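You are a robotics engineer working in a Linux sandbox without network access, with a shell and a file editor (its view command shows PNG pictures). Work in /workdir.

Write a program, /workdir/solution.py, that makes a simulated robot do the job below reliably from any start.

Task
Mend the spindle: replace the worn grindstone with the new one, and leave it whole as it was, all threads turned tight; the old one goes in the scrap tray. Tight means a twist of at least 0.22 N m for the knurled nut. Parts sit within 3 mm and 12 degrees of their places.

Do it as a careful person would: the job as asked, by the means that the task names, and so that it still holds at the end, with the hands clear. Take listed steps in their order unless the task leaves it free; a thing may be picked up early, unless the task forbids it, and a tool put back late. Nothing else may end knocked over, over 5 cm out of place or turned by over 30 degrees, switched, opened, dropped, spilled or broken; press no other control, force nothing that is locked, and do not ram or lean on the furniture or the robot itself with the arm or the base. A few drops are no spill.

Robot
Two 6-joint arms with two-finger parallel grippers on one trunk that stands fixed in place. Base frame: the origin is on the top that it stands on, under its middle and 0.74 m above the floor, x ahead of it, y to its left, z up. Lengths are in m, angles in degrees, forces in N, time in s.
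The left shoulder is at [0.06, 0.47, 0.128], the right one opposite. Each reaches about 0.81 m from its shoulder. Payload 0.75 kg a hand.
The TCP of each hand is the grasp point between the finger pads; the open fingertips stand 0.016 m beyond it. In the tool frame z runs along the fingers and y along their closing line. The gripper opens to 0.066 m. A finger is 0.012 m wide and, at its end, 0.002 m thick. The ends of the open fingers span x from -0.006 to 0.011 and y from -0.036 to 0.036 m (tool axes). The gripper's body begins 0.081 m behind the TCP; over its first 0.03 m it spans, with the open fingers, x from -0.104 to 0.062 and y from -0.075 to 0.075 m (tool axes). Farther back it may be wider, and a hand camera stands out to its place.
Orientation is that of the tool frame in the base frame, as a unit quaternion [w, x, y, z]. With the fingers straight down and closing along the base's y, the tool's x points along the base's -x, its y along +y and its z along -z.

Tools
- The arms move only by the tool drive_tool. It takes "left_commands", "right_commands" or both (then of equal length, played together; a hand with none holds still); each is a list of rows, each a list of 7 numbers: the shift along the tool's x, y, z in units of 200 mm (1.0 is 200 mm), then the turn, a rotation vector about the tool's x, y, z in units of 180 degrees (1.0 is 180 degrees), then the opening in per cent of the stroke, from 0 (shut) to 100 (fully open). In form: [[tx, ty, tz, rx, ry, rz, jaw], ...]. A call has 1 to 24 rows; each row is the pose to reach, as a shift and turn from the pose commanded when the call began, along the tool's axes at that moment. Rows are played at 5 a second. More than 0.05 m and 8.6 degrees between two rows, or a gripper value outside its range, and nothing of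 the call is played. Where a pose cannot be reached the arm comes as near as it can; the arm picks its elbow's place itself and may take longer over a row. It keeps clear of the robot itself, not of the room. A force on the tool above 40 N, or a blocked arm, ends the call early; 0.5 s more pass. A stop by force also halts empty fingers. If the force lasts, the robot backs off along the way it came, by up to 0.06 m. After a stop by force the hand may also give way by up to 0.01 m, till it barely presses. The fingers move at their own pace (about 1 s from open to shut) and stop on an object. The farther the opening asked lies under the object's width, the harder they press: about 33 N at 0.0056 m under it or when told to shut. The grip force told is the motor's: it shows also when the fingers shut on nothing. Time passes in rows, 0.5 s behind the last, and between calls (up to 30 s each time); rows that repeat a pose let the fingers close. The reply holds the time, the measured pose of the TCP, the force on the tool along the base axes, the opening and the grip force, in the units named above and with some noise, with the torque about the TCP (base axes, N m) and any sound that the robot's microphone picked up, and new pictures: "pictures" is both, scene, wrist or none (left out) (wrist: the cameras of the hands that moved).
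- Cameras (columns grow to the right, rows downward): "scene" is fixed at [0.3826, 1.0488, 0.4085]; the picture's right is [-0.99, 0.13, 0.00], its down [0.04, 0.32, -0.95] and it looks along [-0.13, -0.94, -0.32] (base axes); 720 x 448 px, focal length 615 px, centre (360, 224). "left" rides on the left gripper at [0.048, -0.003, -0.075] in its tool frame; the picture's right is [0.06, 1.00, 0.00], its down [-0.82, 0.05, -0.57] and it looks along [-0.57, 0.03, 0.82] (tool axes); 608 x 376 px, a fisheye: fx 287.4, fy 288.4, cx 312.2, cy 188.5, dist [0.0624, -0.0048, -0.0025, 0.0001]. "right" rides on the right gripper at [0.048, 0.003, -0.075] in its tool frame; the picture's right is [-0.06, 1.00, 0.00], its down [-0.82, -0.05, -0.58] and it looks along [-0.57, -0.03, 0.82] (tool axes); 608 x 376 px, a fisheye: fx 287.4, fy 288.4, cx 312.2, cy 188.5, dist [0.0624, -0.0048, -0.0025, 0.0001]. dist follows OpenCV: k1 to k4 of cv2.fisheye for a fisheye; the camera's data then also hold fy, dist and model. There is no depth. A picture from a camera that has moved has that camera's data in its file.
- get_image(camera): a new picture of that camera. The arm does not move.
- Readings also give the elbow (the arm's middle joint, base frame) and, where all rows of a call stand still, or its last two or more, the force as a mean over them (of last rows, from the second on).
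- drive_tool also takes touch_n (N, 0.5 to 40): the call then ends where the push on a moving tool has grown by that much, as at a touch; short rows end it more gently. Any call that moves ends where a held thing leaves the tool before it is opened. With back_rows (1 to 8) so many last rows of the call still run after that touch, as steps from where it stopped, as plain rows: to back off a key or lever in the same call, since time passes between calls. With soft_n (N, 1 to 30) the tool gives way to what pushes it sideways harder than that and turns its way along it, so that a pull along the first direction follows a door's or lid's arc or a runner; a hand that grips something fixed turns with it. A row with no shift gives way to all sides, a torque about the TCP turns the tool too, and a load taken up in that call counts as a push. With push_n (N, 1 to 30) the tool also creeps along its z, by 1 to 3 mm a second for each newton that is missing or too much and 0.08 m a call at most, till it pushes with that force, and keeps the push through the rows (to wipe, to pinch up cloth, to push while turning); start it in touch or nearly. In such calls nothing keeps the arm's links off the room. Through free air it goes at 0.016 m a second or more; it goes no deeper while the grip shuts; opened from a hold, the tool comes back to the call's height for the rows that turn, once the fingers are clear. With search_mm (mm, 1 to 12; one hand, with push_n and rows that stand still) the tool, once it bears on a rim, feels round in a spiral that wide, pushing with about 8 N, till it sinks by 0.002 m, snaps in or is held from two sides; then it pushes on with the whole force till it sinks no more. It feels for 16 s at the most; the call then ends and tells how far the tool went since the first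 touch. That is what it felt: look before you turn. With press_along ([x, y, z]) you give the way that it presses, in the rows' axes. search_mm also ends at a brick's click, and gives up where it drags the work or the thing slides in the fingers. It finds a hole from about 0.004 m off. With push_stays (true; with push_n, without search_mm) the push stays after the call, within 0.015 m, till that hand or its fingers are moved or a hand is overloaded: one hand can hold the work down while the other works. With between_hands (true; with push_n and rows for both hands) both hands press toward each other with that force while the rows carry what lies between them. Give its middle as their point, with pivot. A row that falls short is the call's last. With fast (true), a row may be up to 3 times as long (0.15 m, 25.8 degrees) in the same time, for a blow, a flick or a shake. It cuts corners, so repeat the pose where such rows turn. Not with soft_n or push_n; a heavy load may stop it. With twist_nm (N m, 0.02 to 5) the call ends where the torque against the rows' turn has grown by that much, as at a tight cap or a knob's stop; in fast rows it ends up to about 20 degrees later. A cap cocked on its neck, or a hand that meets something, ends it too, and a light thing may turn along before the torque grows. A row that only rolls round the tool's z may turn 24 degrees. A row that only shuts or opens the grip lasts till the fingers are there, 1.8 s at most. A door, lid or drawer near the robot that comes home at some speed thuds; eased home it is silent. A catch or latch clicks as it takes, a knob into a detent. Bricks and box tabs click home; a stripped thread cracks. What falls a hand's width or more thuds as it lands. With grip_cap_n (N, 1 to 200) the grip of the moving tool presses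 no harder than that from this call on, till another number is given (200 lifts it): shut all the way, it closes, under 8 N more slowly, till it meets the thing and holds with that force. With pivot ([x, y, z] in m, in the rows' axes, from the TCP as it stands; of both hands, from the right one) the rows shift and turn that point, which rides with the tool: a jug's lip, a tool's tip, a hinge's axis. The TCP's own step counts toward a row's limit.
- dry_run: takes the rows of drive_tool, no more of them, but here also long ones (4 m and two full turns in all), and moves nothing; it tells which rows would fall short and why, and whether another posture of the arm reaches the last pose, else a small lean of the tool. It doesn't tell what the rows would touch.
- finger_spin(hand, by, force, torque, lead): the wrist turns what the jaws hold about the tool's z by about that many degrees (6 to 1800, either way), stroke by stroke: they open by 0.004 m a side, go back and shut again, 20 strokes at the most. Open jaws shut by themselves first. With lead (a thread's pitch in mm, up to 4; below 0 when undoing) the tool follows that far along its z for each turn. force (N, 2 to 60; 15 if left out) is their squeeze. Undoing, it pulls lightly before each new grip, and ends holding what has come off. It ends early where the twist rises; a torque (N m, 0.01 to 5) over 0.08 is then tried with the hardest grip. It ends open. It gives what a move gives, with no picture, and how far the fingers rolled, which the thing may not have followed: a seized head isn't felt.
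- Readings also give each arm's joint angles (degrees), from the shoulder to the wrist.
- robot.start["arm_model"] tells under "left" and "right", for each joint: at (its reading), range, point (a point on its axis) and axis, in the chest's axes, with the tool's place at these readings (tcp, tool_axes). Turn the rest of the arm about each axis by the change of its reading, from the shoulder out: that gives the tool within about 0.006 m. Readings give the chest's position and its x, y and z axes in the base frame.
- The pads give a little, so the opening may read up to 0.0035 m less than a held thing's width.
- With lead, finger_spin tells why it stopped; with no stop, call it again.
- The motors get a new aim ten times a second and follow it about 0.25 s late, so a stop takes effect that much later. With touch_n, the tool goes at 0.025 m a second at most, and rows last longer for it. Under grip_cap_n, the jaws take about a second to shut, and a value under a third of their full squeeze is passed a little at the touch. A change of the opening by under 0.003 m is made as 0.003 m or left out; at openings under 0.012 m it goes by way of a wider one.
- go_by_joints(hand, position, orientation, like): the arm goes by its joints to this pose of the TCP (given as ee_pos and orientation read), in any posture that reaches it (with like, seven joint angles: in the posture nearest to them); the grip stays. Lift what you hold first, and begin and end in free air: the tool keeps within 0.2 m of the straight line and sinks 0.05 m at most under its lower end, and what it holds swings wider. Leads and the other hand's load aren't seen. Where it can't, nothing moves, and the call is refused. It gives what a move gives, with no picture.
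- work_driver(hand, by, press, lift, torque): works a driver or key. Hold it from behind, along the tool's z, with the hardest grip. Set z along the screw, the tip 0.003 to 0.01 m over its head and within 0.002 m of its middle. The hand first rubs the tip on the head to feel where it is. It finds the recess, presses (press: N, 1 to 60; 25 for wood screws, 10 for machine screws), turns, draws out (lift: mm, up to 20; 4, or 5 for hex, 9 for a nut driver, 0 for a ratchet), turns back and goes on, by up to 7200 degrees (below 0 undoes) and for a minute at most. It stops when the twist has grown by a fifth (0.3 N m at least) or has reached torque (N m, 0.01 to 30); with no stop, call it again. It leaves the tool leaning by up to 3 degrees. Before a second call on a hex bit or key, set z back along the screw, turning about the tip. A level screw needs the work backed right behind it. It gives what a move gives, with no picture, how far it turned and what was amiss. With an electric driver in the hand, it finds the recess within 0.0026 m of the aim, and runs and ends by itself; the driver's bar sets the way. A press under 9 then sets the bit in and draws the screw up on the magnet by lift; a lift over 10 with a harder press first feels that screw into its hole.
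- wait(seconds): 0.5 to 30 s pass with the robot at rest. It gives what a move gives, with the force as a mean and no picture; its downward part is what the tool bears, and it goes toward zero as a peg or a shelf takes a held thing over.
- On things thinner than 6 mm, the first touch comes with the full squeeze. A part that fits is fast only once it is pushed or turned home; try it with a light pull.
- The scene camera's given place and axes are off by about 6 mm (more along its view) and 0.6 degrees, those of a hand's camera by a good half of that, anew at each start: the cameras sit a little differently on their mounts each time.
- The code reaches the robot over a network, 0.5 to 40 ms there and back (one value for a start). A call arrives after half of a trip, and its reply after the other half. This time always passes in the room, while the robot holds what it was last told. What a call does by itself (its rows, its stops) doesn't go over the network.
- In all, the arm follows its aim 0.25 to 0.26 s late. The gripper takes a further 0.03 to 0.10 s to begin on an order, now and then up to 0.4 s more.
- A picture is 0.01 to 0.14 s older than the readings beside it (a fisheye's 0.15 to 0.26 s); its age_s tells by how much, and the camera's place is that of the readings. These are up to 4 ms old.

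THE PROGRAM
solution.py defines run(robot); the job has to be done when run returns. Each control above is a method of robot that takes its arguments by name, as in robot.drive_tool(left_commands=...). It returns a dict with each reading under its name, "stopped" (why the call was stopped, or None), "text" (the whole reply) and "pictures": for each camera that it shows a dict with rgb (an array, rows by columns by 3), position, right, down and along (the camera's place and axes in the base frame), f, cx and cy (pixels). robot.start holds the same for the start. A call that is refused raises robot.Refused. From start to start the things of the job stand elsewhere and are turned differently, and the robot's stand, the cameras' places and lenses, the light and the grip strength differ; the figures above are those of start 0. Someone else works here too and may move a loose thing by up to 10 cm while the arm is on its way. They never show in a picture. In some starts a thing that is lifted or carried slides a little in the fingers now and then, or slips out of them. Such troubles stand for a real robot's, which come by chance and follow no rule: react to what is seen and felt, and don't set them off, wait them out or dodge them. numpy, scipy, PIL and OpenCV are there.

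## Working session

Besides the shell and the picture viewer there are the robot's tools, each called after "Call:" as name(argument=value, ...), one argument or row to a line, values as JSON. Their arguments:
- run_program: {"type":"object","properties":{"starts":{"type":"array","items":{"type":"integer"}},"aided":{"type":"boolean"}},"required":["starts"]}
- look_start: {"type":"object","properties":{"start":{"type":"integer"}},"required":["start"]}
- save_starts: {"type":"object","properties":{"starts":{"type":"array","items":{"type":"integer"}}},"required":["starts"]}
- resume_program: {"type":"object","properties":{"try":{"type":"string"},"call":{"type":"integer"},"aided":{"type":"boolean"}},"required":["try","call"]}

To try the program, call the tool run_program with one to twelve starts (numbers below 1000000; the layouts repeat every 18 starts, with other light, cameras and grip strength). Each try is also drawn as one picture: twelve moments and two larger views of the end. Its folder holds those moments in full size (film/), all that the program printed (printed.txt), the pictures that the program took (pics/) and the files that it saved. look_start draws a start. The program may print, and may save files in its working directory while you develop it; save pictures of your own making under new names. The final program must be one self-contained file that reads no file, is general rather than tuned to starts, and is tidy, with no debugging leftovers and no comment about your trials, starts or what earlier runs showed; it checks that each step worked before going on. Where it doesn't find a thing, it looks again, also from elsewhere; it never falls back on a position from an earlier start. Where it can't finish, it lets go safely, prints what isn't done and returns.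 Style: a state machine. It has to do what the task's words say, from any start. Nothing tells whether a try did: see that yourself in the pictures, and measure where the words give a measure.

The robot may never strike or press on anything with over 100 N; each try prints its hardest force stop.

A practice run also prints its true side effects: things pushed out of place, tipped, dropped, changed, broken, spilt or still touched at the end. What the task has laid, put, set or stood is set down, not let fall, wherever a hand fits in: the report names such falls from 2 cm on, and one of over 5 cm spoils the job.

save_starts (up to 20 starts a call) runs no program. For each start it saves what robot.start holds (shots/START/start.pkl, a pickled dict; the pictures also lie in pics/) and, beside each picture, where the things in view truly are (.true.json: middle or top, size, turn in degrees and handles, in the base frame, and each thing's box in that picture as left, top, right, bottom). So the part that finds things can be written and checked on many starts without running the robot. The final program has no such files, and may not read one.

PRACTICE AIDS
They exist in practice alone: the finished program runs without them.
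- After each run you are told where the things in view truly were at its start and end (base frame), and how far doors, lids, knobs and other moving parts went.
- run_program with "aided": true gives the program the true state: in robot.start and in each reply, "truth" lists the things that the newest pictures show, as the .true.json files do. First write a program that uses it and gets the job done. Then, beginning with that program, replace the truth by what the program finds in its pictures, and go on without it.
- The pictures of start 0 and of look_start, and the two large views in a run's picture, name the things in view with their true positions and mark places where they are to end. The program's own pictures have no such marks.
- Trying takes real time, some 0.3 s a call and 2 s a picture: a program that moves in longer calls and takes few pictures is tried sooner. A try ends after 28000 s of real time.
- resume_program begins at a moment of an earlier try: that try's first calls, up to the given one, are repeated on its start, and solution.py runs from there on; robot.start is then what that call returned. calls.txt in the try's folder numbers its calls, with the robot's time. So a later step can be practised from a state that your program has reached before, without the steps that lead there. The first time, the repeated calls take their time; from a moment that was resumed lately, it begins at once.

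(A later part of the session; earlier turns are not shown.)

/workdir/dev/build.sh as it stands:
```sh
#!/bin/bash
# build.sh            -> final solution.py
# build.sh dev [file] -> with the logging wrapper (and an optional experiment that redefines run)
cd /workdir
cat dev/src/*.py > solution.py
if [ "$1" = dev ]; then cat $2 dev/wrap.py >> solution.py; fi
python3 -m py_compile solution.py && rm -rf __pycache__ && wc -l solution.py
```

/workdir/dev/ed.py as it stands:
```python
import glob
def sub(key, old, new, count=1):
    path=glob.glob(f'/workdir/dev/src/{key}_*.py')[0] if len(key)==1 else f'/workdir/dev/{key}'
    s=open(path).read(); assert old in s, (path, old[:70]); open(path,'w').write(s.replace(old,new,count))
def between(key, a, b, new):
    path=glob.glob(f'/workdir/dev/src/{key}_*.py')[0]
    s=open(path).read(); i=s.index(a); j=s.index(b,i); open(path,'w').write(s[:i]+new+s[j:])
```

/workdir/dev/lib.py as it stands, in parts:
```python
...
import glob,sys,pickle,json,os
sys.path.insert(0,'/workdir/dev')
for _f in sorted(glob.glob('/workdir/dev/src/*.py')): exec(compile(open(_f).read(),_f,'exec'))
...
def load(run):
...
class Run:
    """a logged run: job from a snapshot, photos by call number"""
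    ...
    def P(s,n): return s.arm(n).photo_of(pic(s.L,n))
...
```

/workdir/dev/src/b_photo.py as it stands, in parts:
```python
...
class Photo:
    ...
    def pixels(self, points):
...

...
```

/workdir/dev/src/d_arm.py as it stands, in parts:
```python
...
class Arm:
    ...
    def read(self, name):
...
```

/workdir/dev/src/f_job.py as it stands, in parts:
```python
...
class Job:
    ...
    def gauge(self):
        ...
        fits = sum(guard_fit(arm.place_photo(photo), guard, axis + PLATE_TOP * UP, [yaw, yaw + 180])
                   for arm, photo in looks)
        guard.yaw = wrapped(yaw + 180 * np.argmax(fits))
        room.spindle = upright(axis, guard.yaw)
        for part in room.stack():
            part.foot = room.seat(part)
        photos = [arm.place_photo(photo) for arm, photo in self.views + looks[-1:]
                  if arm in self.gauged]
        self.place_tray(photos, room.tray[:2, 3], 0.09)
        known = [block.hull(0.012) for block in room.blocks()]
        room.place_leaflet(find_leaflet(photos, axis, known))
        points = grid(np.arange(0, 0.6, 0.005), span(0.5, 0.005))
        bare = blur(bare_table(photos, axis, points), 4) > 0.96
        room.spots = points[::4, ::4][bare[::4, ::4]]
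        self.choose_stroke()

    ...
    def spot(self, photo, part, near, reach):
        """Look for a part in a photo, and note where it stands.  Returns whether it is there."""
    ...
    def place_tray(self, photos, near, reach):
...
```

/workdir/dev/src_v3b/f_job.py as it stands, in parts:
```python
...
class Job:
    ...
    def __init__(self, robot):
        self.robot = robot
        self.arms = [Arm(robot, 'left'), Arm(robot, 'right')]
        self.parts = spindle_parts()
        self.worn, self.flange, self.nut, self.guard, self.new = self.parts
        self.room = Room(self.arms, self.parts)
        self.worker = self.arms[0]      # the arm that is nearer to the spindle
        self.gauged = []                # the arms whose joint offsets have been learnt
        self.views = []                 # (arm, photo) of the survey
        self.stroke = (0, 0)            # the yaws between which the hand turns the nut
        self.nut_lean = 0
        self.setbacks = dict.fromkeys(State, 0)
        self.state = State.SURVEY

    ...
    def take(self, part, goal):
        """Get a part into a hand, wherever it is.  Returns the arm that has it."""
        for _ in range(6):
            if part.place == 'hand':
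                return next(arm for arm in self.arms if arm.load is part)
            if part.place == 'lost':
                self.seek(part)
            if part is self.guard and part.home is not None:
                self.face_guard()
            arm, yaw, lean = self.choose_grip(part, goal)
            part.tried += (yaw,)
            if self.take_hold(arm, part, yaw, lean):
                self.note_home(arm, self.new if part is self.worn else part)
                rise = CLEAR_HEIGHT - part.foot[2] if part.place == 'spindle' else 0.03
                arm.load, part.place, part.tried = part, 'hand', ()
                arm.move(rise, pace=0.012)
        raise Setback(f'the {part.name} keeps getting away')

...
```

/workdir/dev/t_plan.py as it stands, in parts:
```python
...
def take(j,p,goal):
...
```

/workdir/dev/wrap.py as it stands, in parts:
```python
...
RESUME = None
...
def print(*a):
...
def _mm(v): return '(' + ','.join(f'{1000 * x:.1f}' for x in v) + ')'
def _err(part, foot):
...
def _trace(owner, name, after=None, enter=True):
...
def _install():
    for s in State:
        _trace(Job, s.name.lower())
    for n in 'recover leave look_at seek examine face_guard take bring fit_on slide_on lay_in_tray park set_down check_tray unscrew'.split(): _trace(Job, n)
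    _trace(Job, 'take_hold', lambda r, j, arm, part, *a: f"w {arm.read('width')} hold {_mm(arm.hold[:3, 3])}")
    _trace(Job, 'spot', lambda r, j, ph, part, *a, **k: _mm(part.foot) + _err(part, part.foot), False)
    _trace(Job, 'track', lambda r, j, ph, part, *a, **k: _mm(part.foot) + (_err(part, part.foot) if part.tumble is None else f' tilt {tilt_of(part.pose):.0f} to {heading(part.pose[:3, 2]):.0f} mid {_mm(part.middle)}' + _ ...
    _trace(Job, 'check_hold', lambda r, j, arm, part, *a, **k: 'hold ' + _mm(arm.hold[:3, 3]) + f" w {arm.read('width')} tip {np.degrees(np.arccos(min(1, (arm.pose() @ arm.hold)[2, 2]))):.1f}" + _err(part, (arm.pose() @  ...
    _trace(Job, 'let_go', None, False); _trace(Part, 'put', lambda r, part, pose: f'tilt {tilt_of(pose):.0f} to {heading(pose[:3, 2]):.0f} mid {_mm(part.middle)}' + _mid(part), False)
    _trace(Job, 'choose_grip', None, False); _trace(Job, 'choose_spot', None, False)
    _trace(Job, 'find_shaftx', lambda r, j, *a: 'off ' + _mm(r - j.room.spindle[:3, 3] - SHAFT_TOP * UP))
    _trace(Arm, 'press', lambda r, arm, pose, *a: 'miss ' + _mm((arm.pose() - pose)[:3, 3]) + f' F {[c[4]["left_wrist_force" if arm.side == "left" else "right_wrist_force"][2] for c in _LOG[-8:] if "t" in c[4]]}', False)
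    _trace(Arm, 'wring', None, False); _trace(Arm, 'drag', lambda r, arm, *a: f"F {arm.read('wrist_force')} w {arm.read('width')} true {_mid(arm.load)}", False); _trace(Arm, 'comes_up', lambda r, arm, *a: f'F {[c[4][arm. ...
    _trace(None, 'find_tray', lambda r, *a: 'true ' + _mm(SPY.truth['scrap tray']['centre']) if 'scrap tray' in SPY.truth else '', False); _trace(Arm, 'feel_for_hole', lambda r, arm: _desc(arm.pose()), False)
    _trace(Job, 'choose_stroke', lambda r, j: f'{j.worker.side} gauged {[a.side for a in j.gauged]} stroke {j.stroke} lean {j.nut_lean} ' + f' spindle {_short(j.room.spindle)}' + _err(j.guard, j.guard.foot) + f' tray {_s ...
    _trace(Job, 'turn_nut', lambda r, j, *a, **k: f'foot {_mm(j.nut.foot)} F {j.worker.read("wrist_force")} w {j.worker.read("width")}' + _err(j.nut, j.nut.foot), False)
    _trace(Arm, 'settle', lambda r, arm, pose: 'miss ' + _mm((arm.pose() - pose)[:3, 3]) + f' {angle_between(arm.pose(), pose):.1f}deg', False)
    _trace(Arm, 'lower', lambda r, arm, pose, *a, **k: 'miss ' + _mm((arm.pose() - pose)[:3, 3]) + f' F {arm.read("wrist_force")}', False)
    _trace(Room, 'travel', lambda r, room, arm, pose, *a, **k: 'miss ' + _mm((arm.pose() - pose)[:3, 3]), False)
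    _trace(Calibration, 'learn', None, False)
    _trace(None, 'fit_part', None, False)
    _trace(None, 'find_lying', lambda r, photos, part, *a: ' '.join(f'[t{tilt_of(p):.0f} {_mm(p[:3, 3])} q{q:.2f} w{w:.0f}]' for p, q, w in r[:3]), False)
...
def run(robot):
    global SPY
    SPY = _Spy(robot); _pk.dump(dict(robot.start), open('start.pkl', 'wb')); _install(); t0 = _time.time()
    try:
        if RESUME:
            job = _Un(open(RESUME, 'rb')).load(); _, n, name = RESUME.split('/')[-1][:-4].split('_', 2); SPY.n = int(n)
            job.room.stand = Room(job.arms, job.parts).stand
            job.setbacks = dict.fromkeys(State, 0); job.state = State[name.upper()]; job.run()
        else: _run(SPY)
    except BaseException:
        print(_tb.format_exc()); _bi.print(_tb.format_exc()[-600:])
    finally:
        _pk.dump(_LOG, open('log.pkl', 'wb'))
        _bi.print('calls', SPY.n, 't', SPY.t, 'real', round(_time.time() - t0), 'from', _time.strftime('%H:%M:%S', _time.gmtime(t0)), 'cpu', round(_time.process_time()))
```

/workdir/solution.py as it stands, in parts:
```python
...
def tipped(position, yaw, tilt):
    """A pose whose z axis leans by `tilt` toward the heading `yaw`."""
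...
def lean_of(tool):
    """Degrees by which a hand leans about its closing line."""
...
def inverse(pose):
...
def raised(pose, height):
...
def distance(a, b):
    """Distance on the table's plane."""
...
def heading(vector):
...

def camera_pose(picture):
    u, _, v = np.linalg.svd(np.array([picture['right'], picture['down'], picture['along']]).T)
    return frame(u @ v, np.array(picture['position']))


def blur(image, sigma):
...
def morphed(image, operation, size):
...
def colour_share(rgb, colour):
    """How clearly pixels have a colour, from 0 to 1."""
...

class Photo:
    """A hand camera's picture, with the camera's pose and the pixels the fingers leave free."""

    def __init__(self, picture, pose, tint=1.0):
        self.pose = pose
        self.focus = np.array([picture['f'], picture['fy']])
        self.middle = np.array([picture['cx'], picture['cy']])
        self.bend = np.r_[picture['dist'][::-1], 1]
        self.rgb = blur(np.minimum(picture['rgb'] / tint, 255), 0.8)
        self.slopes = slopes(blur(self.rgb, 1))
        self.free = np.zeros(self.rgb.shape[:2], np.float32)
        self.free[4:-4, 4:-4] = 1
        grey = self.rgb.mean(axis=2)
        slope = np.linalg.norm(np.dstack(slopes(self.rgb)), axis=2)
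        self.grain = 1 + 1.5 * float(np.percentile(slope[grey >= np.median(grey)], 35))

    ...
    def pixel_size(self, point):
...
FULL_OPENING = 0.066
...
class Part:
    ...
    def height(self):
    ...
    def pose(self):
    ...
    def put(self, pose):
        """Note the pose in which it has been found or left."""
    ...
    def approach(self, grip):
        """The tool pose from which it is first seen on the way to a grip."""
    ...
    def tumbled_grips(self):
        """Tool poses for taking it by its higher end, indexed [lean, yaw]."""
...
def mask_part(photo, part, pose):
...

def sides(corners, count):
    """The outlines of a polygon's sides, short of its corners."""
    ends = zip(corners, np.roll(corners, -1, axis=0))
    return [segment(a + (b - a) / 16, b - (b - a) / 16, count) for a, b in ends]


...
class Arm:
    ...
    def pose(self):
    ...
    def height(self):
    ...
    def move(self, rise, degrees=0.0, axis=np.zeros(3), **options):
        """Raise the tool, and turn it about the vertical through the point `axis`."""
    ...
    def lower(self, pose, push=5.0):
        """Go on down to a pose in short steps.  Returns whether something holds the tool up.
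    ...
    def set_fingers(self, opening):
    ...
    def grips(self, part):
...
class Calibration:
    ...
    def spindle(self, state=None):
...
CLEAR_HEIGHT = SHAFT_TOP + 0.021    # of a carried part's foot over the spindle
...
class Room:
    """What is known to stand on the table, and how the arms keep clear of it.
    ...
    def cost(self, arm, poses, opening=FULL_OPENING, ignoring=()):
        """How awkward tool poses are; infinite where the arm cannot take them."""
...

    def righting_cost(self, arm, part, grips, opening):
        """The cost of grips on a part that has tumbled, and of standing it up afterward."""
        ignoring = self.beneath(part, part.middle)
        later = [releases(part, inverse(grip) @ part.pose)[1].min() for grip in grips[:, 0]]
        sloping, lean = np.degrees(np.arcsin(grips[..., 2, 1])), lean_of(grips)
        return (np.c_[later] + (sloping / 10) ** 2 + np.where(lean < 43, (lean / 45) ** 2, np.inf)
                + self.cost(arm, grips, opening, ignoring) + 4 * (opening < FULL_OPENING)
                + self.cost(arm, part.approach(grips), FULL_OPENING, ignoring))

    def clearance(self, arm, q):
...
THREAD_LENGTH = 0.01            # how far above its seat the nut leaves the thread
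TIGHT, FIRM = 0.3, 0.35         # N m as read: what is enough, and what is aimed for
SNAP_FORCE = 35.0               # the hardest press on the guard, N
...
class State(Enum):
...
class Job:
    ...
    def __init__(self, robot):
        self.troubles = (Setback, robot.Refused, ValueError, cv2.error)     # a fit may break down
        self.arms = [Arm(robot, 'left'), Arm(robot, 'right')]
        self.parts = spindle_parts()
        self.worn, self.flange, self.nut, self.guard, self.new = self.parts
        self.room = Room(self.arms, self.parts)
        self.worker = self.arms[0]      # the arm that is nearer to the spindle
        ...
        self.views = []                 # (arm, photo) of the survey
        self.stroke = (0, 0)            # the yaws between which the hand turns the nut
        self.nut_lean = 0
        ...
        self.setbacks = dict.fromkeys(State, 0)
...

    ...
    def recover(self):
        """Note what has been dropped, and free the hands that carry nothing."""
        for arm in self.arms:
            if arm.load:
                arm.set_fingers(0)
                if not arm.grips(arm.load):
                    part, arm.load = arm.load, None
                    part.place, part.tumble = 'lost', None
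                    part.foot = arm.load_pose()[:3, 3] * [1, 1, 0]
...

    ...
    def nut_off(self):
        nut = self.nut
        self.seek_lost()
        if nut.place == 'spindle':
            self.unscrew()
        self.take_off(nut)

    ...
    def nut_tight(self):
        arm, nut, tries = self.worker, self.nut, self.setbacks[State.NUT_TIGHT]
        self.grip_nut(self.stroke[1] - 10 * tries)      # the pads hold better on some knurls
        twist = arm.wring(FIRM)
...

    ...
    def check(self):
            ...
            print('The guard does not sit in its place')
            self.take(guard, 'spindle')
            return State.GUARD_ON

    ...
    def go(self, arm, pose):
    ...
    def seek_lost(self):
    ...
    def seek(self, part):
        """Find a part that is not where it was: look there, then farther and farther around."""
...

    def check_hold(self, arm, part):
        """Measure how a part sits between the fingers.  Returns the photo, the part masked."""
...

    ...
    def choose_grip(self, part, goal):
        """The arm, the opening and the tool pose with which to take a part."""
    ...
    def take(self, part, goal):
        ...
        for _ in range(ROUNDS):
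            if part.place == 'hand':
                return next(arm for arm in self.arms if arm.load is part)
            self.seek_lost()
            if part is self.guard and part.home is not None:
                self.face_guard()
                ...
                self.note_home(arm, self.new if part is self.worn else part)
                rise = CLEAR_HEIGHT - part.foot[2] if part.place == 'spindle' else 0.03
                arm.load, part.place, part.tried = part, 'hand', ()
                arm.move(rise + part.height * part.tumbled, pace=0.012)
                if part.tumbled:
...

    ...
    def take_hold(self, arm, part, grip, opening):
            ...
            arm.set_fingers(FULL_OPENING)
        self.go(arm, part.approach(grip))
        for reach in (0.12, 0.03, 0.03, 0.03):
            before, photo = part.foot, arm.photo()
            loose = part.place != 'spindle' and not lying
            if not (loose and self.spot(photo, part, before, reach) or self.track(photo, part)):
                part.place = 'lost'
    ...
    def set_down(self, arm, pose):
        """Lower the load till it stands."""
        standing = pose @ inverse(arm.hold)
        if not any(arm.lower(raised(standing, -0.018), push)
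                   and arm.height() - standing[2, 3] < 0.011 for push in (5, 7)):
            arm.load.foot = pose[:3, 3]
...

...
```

```bash
cd /workdir; cp -r dev/src dev/src_before_049; python3 - <<'E'
import sys; sys.path.insert(0,'/workdir/dev')
from ed import *
# 1 check
sub('f',"""            self.take(guard, 'spindle')
            return State.GUARD_ON""","""            return State.GUARD_ON""")
# 2 lift
sub('e','''    def righting_cost(self''','''    def rise(self, part, grips):
        """How far grips have to rise till a part is clear, also where it swings down in them."""
        if not part.tumbled:
            return CLEAR_HEIGHT - part.foot[2] if part.place == 'spindle' else 0.03
        level = CLEAR_HEIGHT if distance(part.middle, self.spindle[:3, 3]) < 0.04 else 0.04
        return np.maximum(level + max(part.height, 2 * part.radius) - grips[..., 2, 3], 0.03)

    def righting_cost(self''')
sub('e','''        return (np.c_[later] + (sloping''','''        lifted = self.cost(arm, raised(grips, self.rise(part, grips)), part.width, ignoring)
        return (np.c_[later] + (sloping''')
sub('e','''                + self.cost(arm, part.approach(grips), FULL_OPENING, ignoring))''','''                + self.cost(arm, part.approach(grips), FULL_OPENING, ignoring)
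                + np.minimum(lifted, 30))''')
sub('f','''                rise = CLEAR_HEIGHT - part.foot[2] if part.place == 'spindle' else 0.03
''','''                rise = self.room.rise(part, arm.pose())
''')
sub('f','arm.move(rise + part.height * part.tumbled, pace=0.012)','arm.move(rise, pace=0.012)')
# 3
sub('f','TIGHT, FIRM = 0.3, 0.35 ','TIGHT, FIRM = 0.3, 0.38 ')
# 4
sub('f','''        standing = pose @ inverse(arm.hold)
        if not any(arm.lower(raised(standing, -0.018), push)
                   and arm.height() - standing[2, 3] < 0.011 for push in (5, 7)):''','''        standing, leeway = pose @ inverse(arm.hold), 0.011 + 0.003 * self.setbacks[self.state]
        if not any(arm.lower(raised(standing, -0.007 - leeway), push)
                   and arm.height() - standing[2, 3] < leeway for push in (5, 7)):''')
# 7
sub('f',"# the pads hold better on some knurls","# each try meets other knurls")
# 6
sub('b','''class Photo:
    """A hand camera's picture, with the camera's pose and the pixels the fingers leave free."""
''','''class Photo:
    """A picture, with the camera's pose and the pixels that the fingers leave free."""
''')
sub('b',"np.array([picture['f'], picture['fy']])","np.array([picture['f'], picture.get('fy', picture['f'])])")
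sub('b',"np.r_[picture['dist'][::-1], 1]","np.r_[picture.get('dist', PINHOLE)[::-1], 1]")
sub('b','''def camera_pose(picture):''','''PINHOLE = (1 / 3, 2 / 15, 17 / 315, 62 / 2835)      # a plain lens in the fisheye's terms


def camera_pose(picture):''')
sub('f','''        self.troubles = (Setback''','''        self.robot = robot
        self.troubles = (Setback''')
sub('f','''        self.stroke = (0, 0) ''','''        self.known_red = red_patches(robot.start['pictures']['scene'])      # in the fixed camera
        self.stroke = (0, 0) ''')
sub('c','''def sides(corners, count):''','''def red_patches(picture):
    """Where a picture shows red, with a margin."""
    return morphed(colour_share(blur(picture['rgb'], 0.8), 'red'), cv2.MORPH_DILATE, 7)


def stray_red(picture, known, guard):
    """The area of red in a picture that is neither known nor where the guard is thought to be."""
    photo = Photo(picture, camera_pose(picture))
    mask_part(photo, guard, guard.pose)
    stray = morphed(colour_share(photo.rgb, 'red') * photo.free * (1 - known), cv2.MORPH_OPEN, 5)
    return stray.sum() * photo.pixel_size(guard.middle) ** 2


def sides(corners, count):''')
sub('f','''    def check_hold(self''','''    def guard_has_strayed(self):
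        """Whether the fixed camera shows that the guard has been moved, maybe into the way."""
        picture = self.robot.get_image(camera='scene')['pictures']['scene']
        known, self.known_red = self.known_red, np.maximum(self.known_red, red_patches(picture))
        return stray_red(picture, known, self.guard) > 0.0008

    def check_hold(self''')
sub('f','''        self.go(arm, part.approach(grip))
''','''        self.go(arm, part.approach(grip))
        if part is not self.guard and self.guard_has_strayed():
            self.seek(self.guard)
            return False
''')
sub('f','''            if part.place == 'hand':
                return next(arm for arm in self.arms if arm.load is part)
            self.seek_lost()
''','''            self.seek_lost()
            if part.place == 'hand':
                return next(arm for arm in self.arms if arm.load is part)
''')
sub('f','''        for arm in self.arms:
            if arm.load:
                arm.set_fingers(0)
''','''        for arm in self.arms:
            if 'the force' in str(arm.reading['stopped']) and self.guard.place == 'table':
                self.guard.place = 'lost'       # it may be what the arm has met
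            if arm.load:
                arm.set_fingers(0)
''')
sub('f','"""Note what has been dropped, and free the hands that carry nothing."""','"""Note what has been dropped or pushed, and free the hands that carry nothing."""')
sub('wrap.py',"    _trace(Calibration, 'learn', None, False)","    _trace(Calibration, 'learn', None, False); _trace(None, 'stray_red', lambda r, pic, known, guard: _mm(guard.foot) + _err(guard, guard.foot), False)")
sub('wrap.py',"            job.room.stand = Room(job.arms, job.parts).stand\n","            job.room.stand = Room(job.arms, job.parts).stand; job.robot = SPY\n            if not hasattr(job, 'known_red'): job.known_red = red_patches(_pk.load(open(RESUME.rsplit('/', 1)[0] + '/start.pkl', 'rb'))['pictures']['scene'])\n")
E
dev/build.sh; awk 'length>100' solution.py
cat > dev/t_219.py <<'E'
from lib import *
R=Run('048_start219','78_guard_off'); j=R.job; g=j.guard
g.put(tipped(np.array([0.130,0.0088,0.0336]),-12,27)); g.place='table'
arm,op,grip=j.choose_grip(g,'table'); print(arm.side,op,grip[:3,3],heading(-grip[:3,0]),lean_of(grip),j.room.rise(g,grip))
for a in j.arms:
    c=j.room.righting_cost(a,g,g.tumbled_grips(),0.066); print(a.side,c.min(),np.isfinite(c).sum(),(c<30).sum())
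E
cd dev; python3 t_219.py; cat t_plan.py | head -50
```

```text
2146 solution.py
right 0.066 [ 0.1919 -0.0043  0.1558] -12.0 17.000000000000004 0.11173577514017122
left 0.49555422567619034 314 244
right 0.3817093276290813 435 381
"""offline planning check with true layouts"""
from lib import *
from t_cal import Fake
import time
def layout(s):
    T={}
    for f in glob.glob(f'/workdir/shots/{s}/pics/*.true.json'):
        for t in json.load(open(f))['things']:
            if 'centre' in t: T[t['name']]=t
    D=pickle.load(open('/tmp/surv.pkl','rb'))
    if s in D: T={**D[s][2],**T}
    return T
def setup(s):
    T=layout(s); j=Job(Fake(s)); r=j.room; P=lambda n: upright(np.r_[T[n]['centre'][:2],0],T[n]['yaw'])
    r.spindle=P('wheel guard'); r.tray=P('scrap tray'); r.place_leaflet(P('leaflet') if 'leaflet' in T else upright([.43,.02,0],-135))
    for p in j.parts[:4]: p.foot=r.spindle[:3,3]+p.seat*UP
    j.guard.yaw=T['wheel guard']['yaw']; j.new.foot=P('new grindstone')[:3,3]; j.new.place='table'
    pts=grid(np.arange(0,.6,.02),span(.5,.02)).reshape(-1,3); loc=apply(inverse(r.spindle),pts)
    r.spots=pts[(loc[:,1]>-.3)&(loc[:,1]<.45)]
    j.worker=min(j.arms,key=lambda a:distance(a.shoulder,j.guard.foot)); return j
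def desc(p): return f"{heading(-p[:3,0]):.0f}/{np.degrees(np.arcsin(p[2,0])):.0f}"
def take(j,p,goal):
    if p is j.nut and p.place=='spindle': arm,g=j.worker,p.grip(p.foot,j.stroke[1],j.nut_lean)
    else: arm,g=j.choose_grip(p,goal)
    if p is not j.guard and p.tumble is None: p.yaw=heading(-g[:3,0])
    h=j.new if p is j.worn else p
    if h.home is None: h.home,h.stance=p.pose,g
    arm.hold=inverse(g)@p.pose; arm.load=p; p.place='hand'; return arm,f'{arm.side[0]}{desc(g)}'
def park(j,arm,goal):
    P=j.choose_spot(arm,goal); p=arm.load; p.put(P); p.place='table'; arm.load=None
    return f'>({P[0,3]:.2f},{P[1,3]:.2f})'
if __name__=='__main__':
  for s in map(int,sys.argv[1:]) if sys.argv[1:] else range(18):
    j=setup(s); t0=time.time(); j.choose_stroke(); h=[a for a in j.arms if a is not j.worker][0]
    j.room.ground=LEAFLET_TOP-.01; hc=j.look_costs(h,j.guard.foot+.05*UP,25,h.sign*110)[1].min(); j.room.ground=0; j.gauged=[j.worker]+[h]*int(hc<=5)
    o=f'{s:2d} h{hc:.1f} stroke {j.stroke[0]}..{j.stroke[1]}/{j.nut_lean}'
    try:
        for p in (j.guard,j.nut,j.flange):
            a,d=take(j,p,'table'); o+=f' {p.name[0].upper()}:{d}'+park(j,a,'spindle')
        for p,goal in ((j.worn,'tray'),(j.new,'spindle'),(j.flange,'spindle'),(j.nut,'spindle'),(j.guard,'spindle')):
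            o+=f' {p.name[:3]}:'
            for k in range(3):
                a,d=take(j,p,goal); o+=d
                if goal=='tray':
                    foot=j.room.tray[:3,3]+.004*UP; c=j.room.handling_cost(a,p,upright(foot,YAWS)@inverse(a.hold),foot).min(); x=f'/{j.look_costs(a,foot)[1].min():.1f}'
                else:
                    homes=p.home[None] if p is j.guard else upright(j.room.seat(p),YAWS); foot=j.room.seat(p)
                    cs=j.fitting_costs(a,p,homes@inverse(a.hold)); c=cs.min(); R=(homes[np.argmin(cs)]@inverse(a.hold))[:3,:3]
                    x=''
                if c<=p.relay_cost+1: o+=f'[{c:.1f}{x}]'; p.place=goal; p.foot=foot; a.load=None; break
```

```bash
cd /workdir/dev; cat > t_new.py <<'E'
from lib import *
import time
for d in sorted(glob.glob('/workdir/runs/04[678]_start*')):
    R=Run(d.split('/')[-1]); j=R.job
    ns=[n for n,(name,st,kw,r) in R.L.items() if name=='get_image' and 'survey' in st][-10:]
    t=[t for n in ns for t in R.L[n][3].get('truth',[]) if t['name']=='new grindstone' and 'centre' in t][-1]
    c=np.array(t['centre']); before=j.new.foot.copy()
    photos=[R.P(n) for n in ns if R.arm(n) in j.gauged]; t0=time.time()
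    photo=min(photos,key=lambda p:np.linalg.norm(p.pixels(j.new.foot)-p.middle))
    ok=j.spot(photo,j.new,j.new.foot,0.05)
    print(R.name,len(j.gauged),f'{distance(before,c)*1e3:.1f} -> {distance(j.new.foot,c)*1e3:.1f}',ok,f'z {j.new.foot[2]*1e3:.1f} {time.time()-t0:.1f}s')
E
python3 t_new.py
```

```text
046_start186 2 15.8 -> 8.1 True z -3.5 0.0s
046_start187 2 17.0 -> 5.4 True z -0.0 0.0s
046_start188 2 29.2 -> 5.2 True z 0.5 0.0s
046_start189 2 17.7 -> 3.9 True z -1.2 0.0s
046_start190 2 7.3 -> 0.4 True z -0.4 0.0s
046_start191 2 24.6 -> 4.0 True z -1.4 0.0s
046_start192 2 4.9 -> 3.4 True z 0.7 0.0s
046_start193 2 8.6 -> 3.5 True z -1.3 0.0s
046_start194 2 11.5 -> 5.2 True z -0.2 0.0s
046_start195 2 11.3 -> 5.1 True z -1.9 0.0s
046_start196 2 26.3 -> 26.3 False z 0.0 0.0s
046_start197 2 39.9 -> 39.9 False z 0.0 0.0s
047_start198 2 7.4 -> 3.3 True z -1.1 0.0s
047_start199 2 16.8 -> 5.6 True z 0.6 0.0s
047_start200 2 23.1 -> 5.2 True z -1.3 0.0s
047_start201 2 17.8 -> 4.4 True z -1.7 0.0s
047_start202 2 29.0 -> 3.9 True z -3.7 0.0s
047_start203 2 19.5 -> 5.5 True z -0.5 0.0s
047_start204 2 23.3 -> 4.3 True z -3.0 0.0s
047_start207 2 18.6 -> 2.1 True z -1.4 0.0s
047_start209 2 23.7 -> 6.8 True z -1.9 0.0s
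047_start211 2 5.2 -> 3.0 True z -1.4 0.0s
047_start213 2 12.5 -> 3.3 True z -2.7 0.0s
047_start215 2 31.9 -> 31.9 False z 0.0 0.0s
048_start217 2 14.3 -> 4.2 True z -0.7 0.0s
048_start219 2 17.7 -> 4.7 True z -2.8 0.0s
048_start221 2 19.8 -> 8.5 True z -0.2 0.0s
048_start223 2 18.9 -> 4.2 True z -0.1 0.0s
048_start224 2 27.0 -> 5.3 True z -0.4 0.0s
048_start226 2 5.0 -> 3.6 True z 0.3 0.0s
048_start227 2 30.5 -> 2.1 True z -1.9 0.0s
048_start228 2 27.9 -> 27.9 False z 0.0 0.0s
048_start229 2 6.6 -> 4.7 True z -1.2 0.0s
048_start230 2 10.0 -> 10.0 False z 0.0 0.0s
048_start232 2 28.4 -> 28.4 False z 0.0 0.0s
048_start233 2 32.3 -> 32.3 False z 0.0 0.0s
```

```bash
cd /workdir/dev; python3 - <<'E'
import re
s=open('t_new.py').read()
s=s.replace("""    photo=min(photos,key=lambda p:np.linalg.norm(p.pixels(j.new.foot)-p.middle))
    ok=j.spot(photo,j.new,j.new.foot,0.05)
""","""    ok=any(j.spot(p,j.new,j.new.foot,0.06) for p in sorted(photos,key=lambda p:distance(p.pose[:3,3],j.new.foot)))
""")
open('t_new.py','w').write(s)
E
python3 t_new.py | awk '{printf "%s %s->%s %s z%s %s | ", $1,$3,$5,$6,$8,$9}'
```

```text
046_start186 15.8->6.7 True z-2.0 0.0s | 046_start187 17.0->7.4 True z-0.8 0.0s | 046_start188 29.2->3.5 True z-2.0 0.0s | 046_start189 17.7->2.3 True z0.0 0.0s | 046_start190 7.3->1.8 True z-0.1 0.0s | 046_start191 24.6->2.4 True z-1.6 0.0s | 046_start192 4.9->2.1 True z-0.4 0.0s | 046_start193 8.6->3.9 True z-1.2 0.0s | 046_start194 11.5->3.9 True z-2.2 0.0s | 046_start195 11.3->4.4 True z-2.0 0.0s | 046_start196 26.3->4.1 True z-1.7 0.0s | 046_start197 39.9->2.7 True z-0.9 0.0s | 047_start198 7.4->3.2 True z-1.3 0.0s | 047_start199 16.8->4.1 True z-0.9 0.0s | 047_start200 23.1->4.4 True z-1.1 0.0s | 047_start201 17.8->3.5 True z-2.8 0.0s | 047_start202 29.0->4.5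 True z-2.4 0.0s | 047_start203 19.5->4.3 True z-0.4 0.0s | 047_start204 23.3->4.9 True z-2.3 0.0s | 047_start207 18.6->1.3 True z-1.2 0.0s | 047_start209 23.7->3.7 True z-1.1 0.0s | 047_start211 5.2->4.2 True z-1.6 0.0s | 047_start213 12.5->3.5 True z-2.2 0.0s | 047_start215 31.9->0.5 True z-0.4 0.0s | 048_start217 14.3->2.9 True z1.1 0.0s | 048_start219 17.7->3.4 True z-2.5 0.0s | 048_start221 19.8->6.5 True z1.5 0.0s | 048_start223 18.9->6.3 True z-0.2 0.0s | 048_start224 27.0->5.1 True z-1.0 0.0s | 048_start226 5.0->2.1 True z0.0 0.0s | 048_start227 30.5->1.9 True z-0.9 0.0s | 048_start228 27.9->3.5 True z0.2 0.0s | 048_start229 6.6->5.2 True z-3.0 0.0s | 048_start230 10.0->4.7 True z-2.2 0.0s | 048_start232 28.4->1.5 True z-1.0 0.0s | 048_start233 32.3->1.8 True z0.2 0.0s | 
```

```bash
cd /workdir; python3 - <<'E'
import sys; sys.path.insert(0,'/workdir/dev')
from ed import *
sub('f','''        self.place_tray(photos, room.tray[:2, 3], 0.09)
''','''        self.place_tray(photos, room.tray[:2, 3], 0.09)
        for photo in sorted(photos, key=lambda photo: distance(photo.pose[:3, 3], self.new.foot)):
            if self.spot(photo, self.new, self.new.foot, 0.06):
                self.new.foot[2] = 0
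                break
''')
E
dev/build.sh dev; awk 'length>100' dev/src/*.py
```

```text
2265 solution.py
```

Call:
run_program(
  starts=[234,235,236,237,238,239,240,241,242,243,244,245],
  aided=true,
)

```text
start 234: the program ran to its end; ended at 622 s after 542 calls; force stops 0; side effects: none; picture: runs/049_start234/film.png
truly, at the start (base frame, m): new grindstone middle [0.165, 0.057, 0.013], turned 56.0 degrees; clamp flange middle [0.247, 0.177, 0.093], turned -135.0 degrees; knurled nut middle [0.247, 0.177, 0.107], turned -135.0 degrees; wheel guard middle [0.248, 0.177, 0.08], turned -135.0 degrees; worn grindstone middle [0.247, 0.177, 0.074], turned -135.0 degrees; scrap tray top [0.453, 0.396, 0.004], turned -135.0 degrees; scrap tray middle [0.453, 0.396, 0.011], turned -135.0 degrees; leaflet middle [0.398, 0.029, 0.133], turned -136.0 degrees
truly, at the end (base frame, m): new grindstone middle [0.248, 0.177, 0.074], turned 6.0 degrees; clamp flange middle [0.248, 0.177, 0.093], turned -135.0 degrees; knurled nut middle [0.247, 0.177, 0.107], turned 97.0 degrees; wheel guard middle [0.248, 0.177, 0.08], turned -135.0 degrees; worn grindstone middle [0.452, 0.395, 0.017], turned -90.0 degrees; scrap tray top [0.453, 0.396, 0.004], turned -135.0 degrees; scrap tray middle [0.453, 0.396, 0.011], turned -135.0 degrees
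452 Trouble while trying to tighten the nut: the nut took only 0.36 N m
calls 542 t 621.6 real 998 from 20:15:49 cpu 52

start 235: the program ran to its end; ended at 646 s after 566 calls; force stops 0; side effects: none; picture: runs/049_start235/film.png
truly, at the start (base frame, m): new grindstone middle [0.23, 0.049, 0.013], turned -135.0 degrees; clamp flange middle [0.177, 0.177, 0.093], turned -135.0 degrees; knurled nut middle [0.177, 0.177, 0.107], turned -135.0 degrees; wheel guard middle [0.177, 0.177, 0.08], turned -135.0 degrees; worn grindstone middle [0.177, 0.177, 0.074], turned -135.0 degrees; scrap tray top [0.382, 0.396, 0.004], turned -135.0 degrees; scrap tray middle [0.382, 0.396, 0.011], turned -135.0 degrees; leaflet middle [0.289, -0.129, 0.133], turned -140.0 degrees
truly, at the end (base frame, m): new grindstone middle [0.177, 0.176, 0.074], turned -36.0 degrees; clamp flange middle [0.177, 0.177, 0.093], turned -171.0 degrees; knurled nut middle [0.177, 0.177, 0.107], turned -59.0 degrees; wheel guard middle [0.177, 0.177, 0.08], turned -136.0 degrees; worn grindstone middle [0.384, 0.401, 0.017], turned -75.0 degrees; scrap tray top [0.382, 0.396, 0.004], turned -135.0 degrees; scrap tray middle [0.382, 0.396, 0.011], turned -135.0 degrees; leaflet middle [0.289, -0.129, 0.133], turned -140.0 degrees
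461 Trouble while trying to tighten the nut: the nut took only 0.32 N m
477 Trouble while trying to tighten the nut: the nut took only 0.32 N m
calls 566 t 645.5 real 1030 from 20:15:49 cpu 44

start 236: the program ran to its end; ended at 605 s after 520 calls; force stops 0; side effects: none; picture: runs/049_start236/film.png
truly, at the start (base frame, m): new grindstone middle [0.192, 0.027, 0.013], turned 18.0 degrees; clamp flange middle [0.247, 0.177, 0.093], turned -135.0 degrees; knurled nut middle [0.247, 0.177, 0.107], turned -135.0 degrees; wheel guard middle [0.248, 0.177, 0.08], turned -135.0 degrees; worn grindstone middle [0.247, 0.177, 0.074], turned -135.0 degrees; scrap tray top [0.453, 0.396, 0.004], turned -135.0 degrees; scrap tray middle [0.453, 0.396, 0.011], turned -135.0 degrees; leaflet middle [0.527, 0.04, 0.133], turned -146.0 degrees
truly, at the end (base frame, m): new grindstone middle [0.247, 0.177, 0.074], turned -28.0 degrees; clamp flange middle [0.247, 0.177, 0.093], turned -136.0 degrees; knurled nut middle [0.247, 0.177, 0.107], turned -9.0 degrees; wheel guard middle [0.248, 0.177, 0.08], turned -136.0 degrees; worn grindstone middle [0.453, 0.393, 0.017], turned -85.0 degrees; scrap tray top [0.453, 0.396, 0.004], turned -135.0 degrees; scrap tray middle [0.453, 0.396, 0.011], turned -135.0 degrees
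434 Trouble while trying to tighten the nut: the nut took only 0.34 N m
calls 520 t 604.8 real 960 from 20:15:18 cpu 28

start 237: the program ran to its end; ended at 836 s after 638 calls; force stops 0; side effects: none; picture: runs/049_start237/film.png
truly, at the start (base frame, m): new grindstone middle [0.183, 0.276, 0.013], turned -14.0 degrees; clamp flange middle [0.15, 0.0, 0.093], turned 90.0 degrees; knurled nut middle [0.15, 0.0, 0.107], turned 90.0 degrees; wheel guard middle [0.15, 0.0, 0.08], turned 90.0 degrees; worn grindstone middle [0.15, 0.0, 0.074], turned 90.0 degrees; scrap tray top [0.16, -0.3, 0.004], turned 90.0 degrees; scrap tray middle [0.16, -0.3, 0.011], turned 90.0 degrees
truly, at the end (base frame, m): new grindstone middle [0.15, 0.0, 0.074], turned 16.0 degrees; clamp flange middle [0.15, -0.001, 0.093], turned 94.0 degrees; knurled nut middle [0.15, 0.0, 0.107], turned -174.0 degrees; wheel guard middle [0.15, 0.0, 0.08], turned 93.0 degrees; worn grindstone middle [0.157, -0.297, 0.017], turned 161.0 degrees; scrap tray top [0.16, -0.3, 0.004], turned 90.0 degrees; scrap tray middle [0.16, -0.3, 0.011], turned 90.0 degrees
calls 638 t 836.4 real 1211 from 20:15:49 cpu 33

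start 238: the program ran to its end; ended at 1032 s after 761 calls; force stops 0; side effects: none; picture: runs/049_start238/film.png
truly, at the start (base frame, m): new grindstone middle [0.169, 0.275, 0.013], turned -93.0 degrees; clamp flange middle [0.15, 0.1, 0.093], turned 90.0 degrees; wheel guard middle [0.15, 0.1, 0.08], turned 90.0 degrees; worn grindstone middle [0.15, 0.1, 0.074], turned 90.0 degrees; scrap tray top [0.16, -0.2, 0.004], turned 90.0 degrees; scrap tray middle [0.16, -0.2, 0.011], turned 90.0 degrees
truly, at the end (base frame, m): new grindstone middle [0.15, 0.1, 0.074], turned -83.0 degrees; clamp flange middle [0.15, 0.1, 0.093], turned 99.0 degrees; wheel guard middle [0.15, 0.1, 0.08], turned 92.0 degrees; worn grindstone middle [0.157, -0.194, 0.017], turned -31.0 degrees; scrap tray top [0.16, -0.199, 0.004], turned 90.0 degrees; scrap tray middle [0.16, -0.199, 0.011], turned 90.0 degrees
183 Trouble while trying to unscrew the nut: the left arm did not get there: stopped in row 11 (left hand): the held thing left the tool; the commanded pose is now the measured one
255 Trouble while trying to unscrew the nut: the left arm did not get there: stopped in row 5 (left hand): the held thing left the tool; the commanded pose is now the measured one
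289 Trouble while trying to unscrew the nut: the left arm did not get there: stopped in row 6 (left hand): the held thing left the tool; the commanded pose is now the measured one
calls 761 t 1032.4 real 1465 from 20:15:46 cpu 118

start 239: the program ran to its end; ended at 604 s after 560 calls; force stops 0; side effects: none; picture: runs/049_start239/film.png
truly, at the start (base frame, m): new grindstone middle [0.115, 0.082, 0.013], turned 161.0 degrees; clamp flange middle [0.247, 0.177, 0.093], turned -135.0 degrees; wheel guard middle [0.248, 0.177, 0.08], turned -135.0 degrees; worn grindstone middle [0.247, 0.177, 0.074], turned -135.0 degrees; scrap tray top [0.453, 0.396, 0.004], turned -135.0 degrees; scrap tray middle [0.453, 0.396, 0.011], turned -135.0 degrees
truly, at the end (base frame, m): new grindstone middle [0.247, 0.177, 0.074], turned 141.0 degrees; clamp flange middle [0.247, 0.177, 0.093], turned -26.0 degrees; wheel guard middle [0.248, 0.177, 0.08], turned -136.0 degrees; worn grindstone middle [0.452, 0.394, 0.017], turned -95.0 degrees; scrap tray top [0.453, 0.396, 0.004], turned -135.0 degrees; scrap tray middle [0.453, 0.396, 0.011], turned -135.0 degrees
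calls 560 t 603.7 real 1001 from 20:14:56 cpu 29

start 240: the program ran to its end; ended at 1262 s after 1091 calls; force stops 0; side effects: none; picture: runs/049_start240/film.png
truly, at the start (base frame, m): new grindstone middle [0.189, 0.289, 0.013], turned 136.0 degrees; clamp flange middle [0.15, 0.1, 0.093], turned 90.0 degrees; knurled nut middle [0.15, 0.1, 0.107], turned 90.0 degrees; wheel guard middle [0.15, 0.1, 0.08], turned 90.0 degrees; worn grindstone middle [0.15, 0.1, 0.074], turned 90.0 degrees; scrap tray top [0.16, -0.2, 0.004], turned 90.0 degrees; scrap tray middle [0.16, -0.2, 0.011], turned 90.0 degrees
truly, at the end (base frame, m): new grindstone middle [0.15, 0.1, 0.074], turned -115.0 degrees; clamp flange middle [0.15, 0.1, 0.093], turned 87.0 degrees; knurled nut middle [0.15, 0.1, 0.107], turned 174.0 degrees; wheel guard middle [0.15, 0.1, 0.08], turned 91.0 degrees; worn grindstone middle [0.162, -0.2, 0.017], turned -71.0 degrees; scrap tray top [0.16, -0.2, 0.004], turned 90.0 degrees; scrap tray middle [0.16, -0.2, 0.011], turned 90.0 degrees
615 Trouble while trying to fit the guard: the left arm did not get there: stopped in row 10 (left hand): the held thing left the tool; the commanded pose is now the measured one
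1089 Not done: check that all is in place
calls 1091 t 1261.5 real 1817 from 20:14:54 cpu 76

start 241: the program ran to its end; ended at 577 s after 504 calls; force stops 0; side effects: none; picture: runs/049_start241/film.png
truly, at the start (base frame, m): new grindstone middle [0.112, 0.027, 0.013], turned -164.0 degrees; clamp flange middle [0.247, 0.177, 0.093], turned -135.0 degrees; wheel guard middle [0.248, 0.177, 0.08], turned -135.0 degrees; worn grindstone middle [0.247, 0.177, 0.074], turned -135.0 degrees; scrap tray top [0.453, 0.396, 0.004], turned -135.0 degrees; scrap tray middle [0.453, 0.396, 0.011], turned -135.0 degrees; leaflet middle [0.377, 0.01, 0.133], turned -139.0 degrees
truly, at the end (base frame, m): new grindstone middle [0.247, 0.177, 0.074], turned 116.0 degrees; clamp flange middle [0.247, 0.176, 0.093], turned -135.0 degrees; wheel guard middle [0.248, 0.177, 0.08], turned -135.0 degrees; worn grindstone middle [0.456, 0.398, 0.017], turned -85.0 degrees; scrap tray top [0.453, 0.396, 0.004], turned -135.0 degrees; scrap tray middle [0.453, 0.396, 0.011], turned -135.0 degrees
calls 504 t 577.3 real 965 from 20:14:56 cpu 28

start 242: the program ran to its end; ended at 622 s after 543 calls; force stops 0; side effects: none; picture: runs/049_start242/film.png
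truly, at the start (base frame, m): new grindstone middle [0.092, 0.074, 0.013], turned -5.0 degrees; clamp flange middle [0.247, 0.177, 0.093], turned -135.0 degrees; wheel guard middle [0.248, 0.177, 0.08], turned -135.0 degrees; worn grindstone middle [0.247, 0.177, 0.074], turned -135.0 degrees; scrap tray top [0.453, 0.396, 0.004], turned -135.0 degrees; scrap tray middle [0.453, 0.396, 0.011], turned -135.0 degrees; leaflet middle [0.312, -0.04, 0.133], turned -135.0 degrees
truly, at the end (base frame, m): new grindstone middle [0.248, 0.176, 0.074], turned -45.0 degrees; clamp flange middle [0.248, 0.177, 0.093], turned -135.0 degrees; wheel guard middle [0.248, 0.177, 0.08], turned -136.0 degrees; worn grindstone middle [0.451, 0.401, 0.017], turned -86.0 degrees; scrap tray top [0.453, 0.396, 0.004], turned -135.0 degrees; scrap tray middle [0.453, 0.396, 0.011], turned -135.0 degrees
calls 543 t 621.8 real 990 from 20:15:18 cpu 31

start 243: the program ran to its end; ended at 783 s after 616 calls; force stops 0; side effects: none; picture: runs/049_start243/film.png
truly, at the start (base frame, m): new grindstone middle [0.239, 0.307, 0.013], turned 34.0 degrees; clamp flange middle [0.15, 0.1, 0.093], turned 90.0 degrees; wheel guard middle [0.15, 0.1, 0.08], turned 90.0 degrees; worn grindstone middle [0.15, 0.1, 0.074], turned 90.0 degrees; scrap tray top [0.16, -0.2, 0.004], turned 90.0 degrees; scrap tray middle [0.16, -0.2, 0.011], turned 90.0 degrees
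truly, at the end (base frame, m): new grindstone middle [0.15, 0.1, 0.074], turned 63.0 degrees; clamp flange middle [0.15, 0.1, 0.093], turned 99.0 degrees; wheel guard middle [0.15, 0.1, 0.08], turned 89.0 degrees; worn grindstone middle [0.158, -0.207, 0.017], turned 171.0 degrees; scrap tray top [0.161, -0.197, 0.004], turned 90.0 degrees; scrap tray middle [0.161, -0.197, 0.011], turned 90.0 degrees
calls 616 t 782.8 real 1194 from 20:14:57 cpu 30

start 244: the program ran to its end; ended at 827 s after 698 calls; force stops 0; side effects: none; picture: runs/049_start244/film.png
truly, at the start (base frame, m): new grindstone middle [0.133, 0.004, 0.013], turned 78.0 degrees; clamp flange middle [0.247, 0.177, 0.093], turned -135.0 degrees; wheel guard middle [0.248, 0.177, 0.08], turned -135.0 degrees; worn grindstone middle [0.247, 0.177, 0.074], turned -135.0 degrees; scrap tray top [0.453, 0.396, 0.004], turned -135.0 degrees; scrap tray middle [0.453, 0.396, 0.011], turned -135.0 degrees
truly, at the end (base frame, m): new grindstone middle [0.247, 0.177, 0.074], turned -2.0 degrees; wheel guard middle [0.248, 0.177, 0.08], turned -136.0 degrees; worn grindstone middle [0.454, 0.396, 0.017], turned -85.0 degrees; scrap tray top [0.453, 0.396, 0.004], turned -135.0 degrees; scrap tray middle [0.453, 0.396, 0.011], turned -135.0 degrees
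429 Trouble while trying to tighten the nut: the nut took only 0.38 N m
442 Trouble while trying to tighten the nut: the nut took only 0.38 N m
478 Trouble while trying to fit the guard: the left arm did not get there: stopped in row 5 (left hand): the held thing left the tool; the commanded pose is now the measured one
504 Trouble while trying to fit the guard: the left arm did not get there: stopped in row 6 (left hand): the held thing left the tool; the commanded pose is now the measured one
calls 698 t 826.9 real 1236 from 20:15:19 cpu 87

start 245: the program ran to its end; ended at 759 s after 675 calls; force stops 0; side effects: none; picture: runs/049_start245/film.png
truly, at the start (base frame, m): new grindstone middle [0.029, -0.114, 0.013], turned -49.0 degrees; clamp flange middle [0.177, 0.106, 0.093], turned -135.0 degrees; wheel guard middle [0.177, 0.106, 0.08], turned -135.0 degrees; worn grindstone middle [0.177, 0.106, 0.074], turned -135.0 degrees; scrap tray top [0.382, 0.325, 0.004], turned -135.0 degrees; scrap tray middle [0.382, 0.325, 0.011], turned -135.0 degrees; leaflet middle [0.435, 0.031, 0.133], turned -138.0 degrees
truly, at the end (base frame, m): new grindstone middle [0.176, 0.106, 0.074], turned 162.0 degrees; clamp flange middle [0.177, 0.106, 0.093], turned 33.0 degrees; wheel guard middle [0.177, 0.106, 0.08], turned -143.0 degrees; worn grindstone middle [0.379, 0.325, 0.017], turned -115.0 degrees; scrap tray top [0.384, 0.324, 0.004], turned -135.0 degrees; scrap tray middle [0.384, 0.324, 0.011], turned -135.0 degrees
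581 Trouble while trying to tighten the nut: the nut took only 0.26 N m
calls 675 t 759.5 real 1161 from 20:15:16 cpu 52
```

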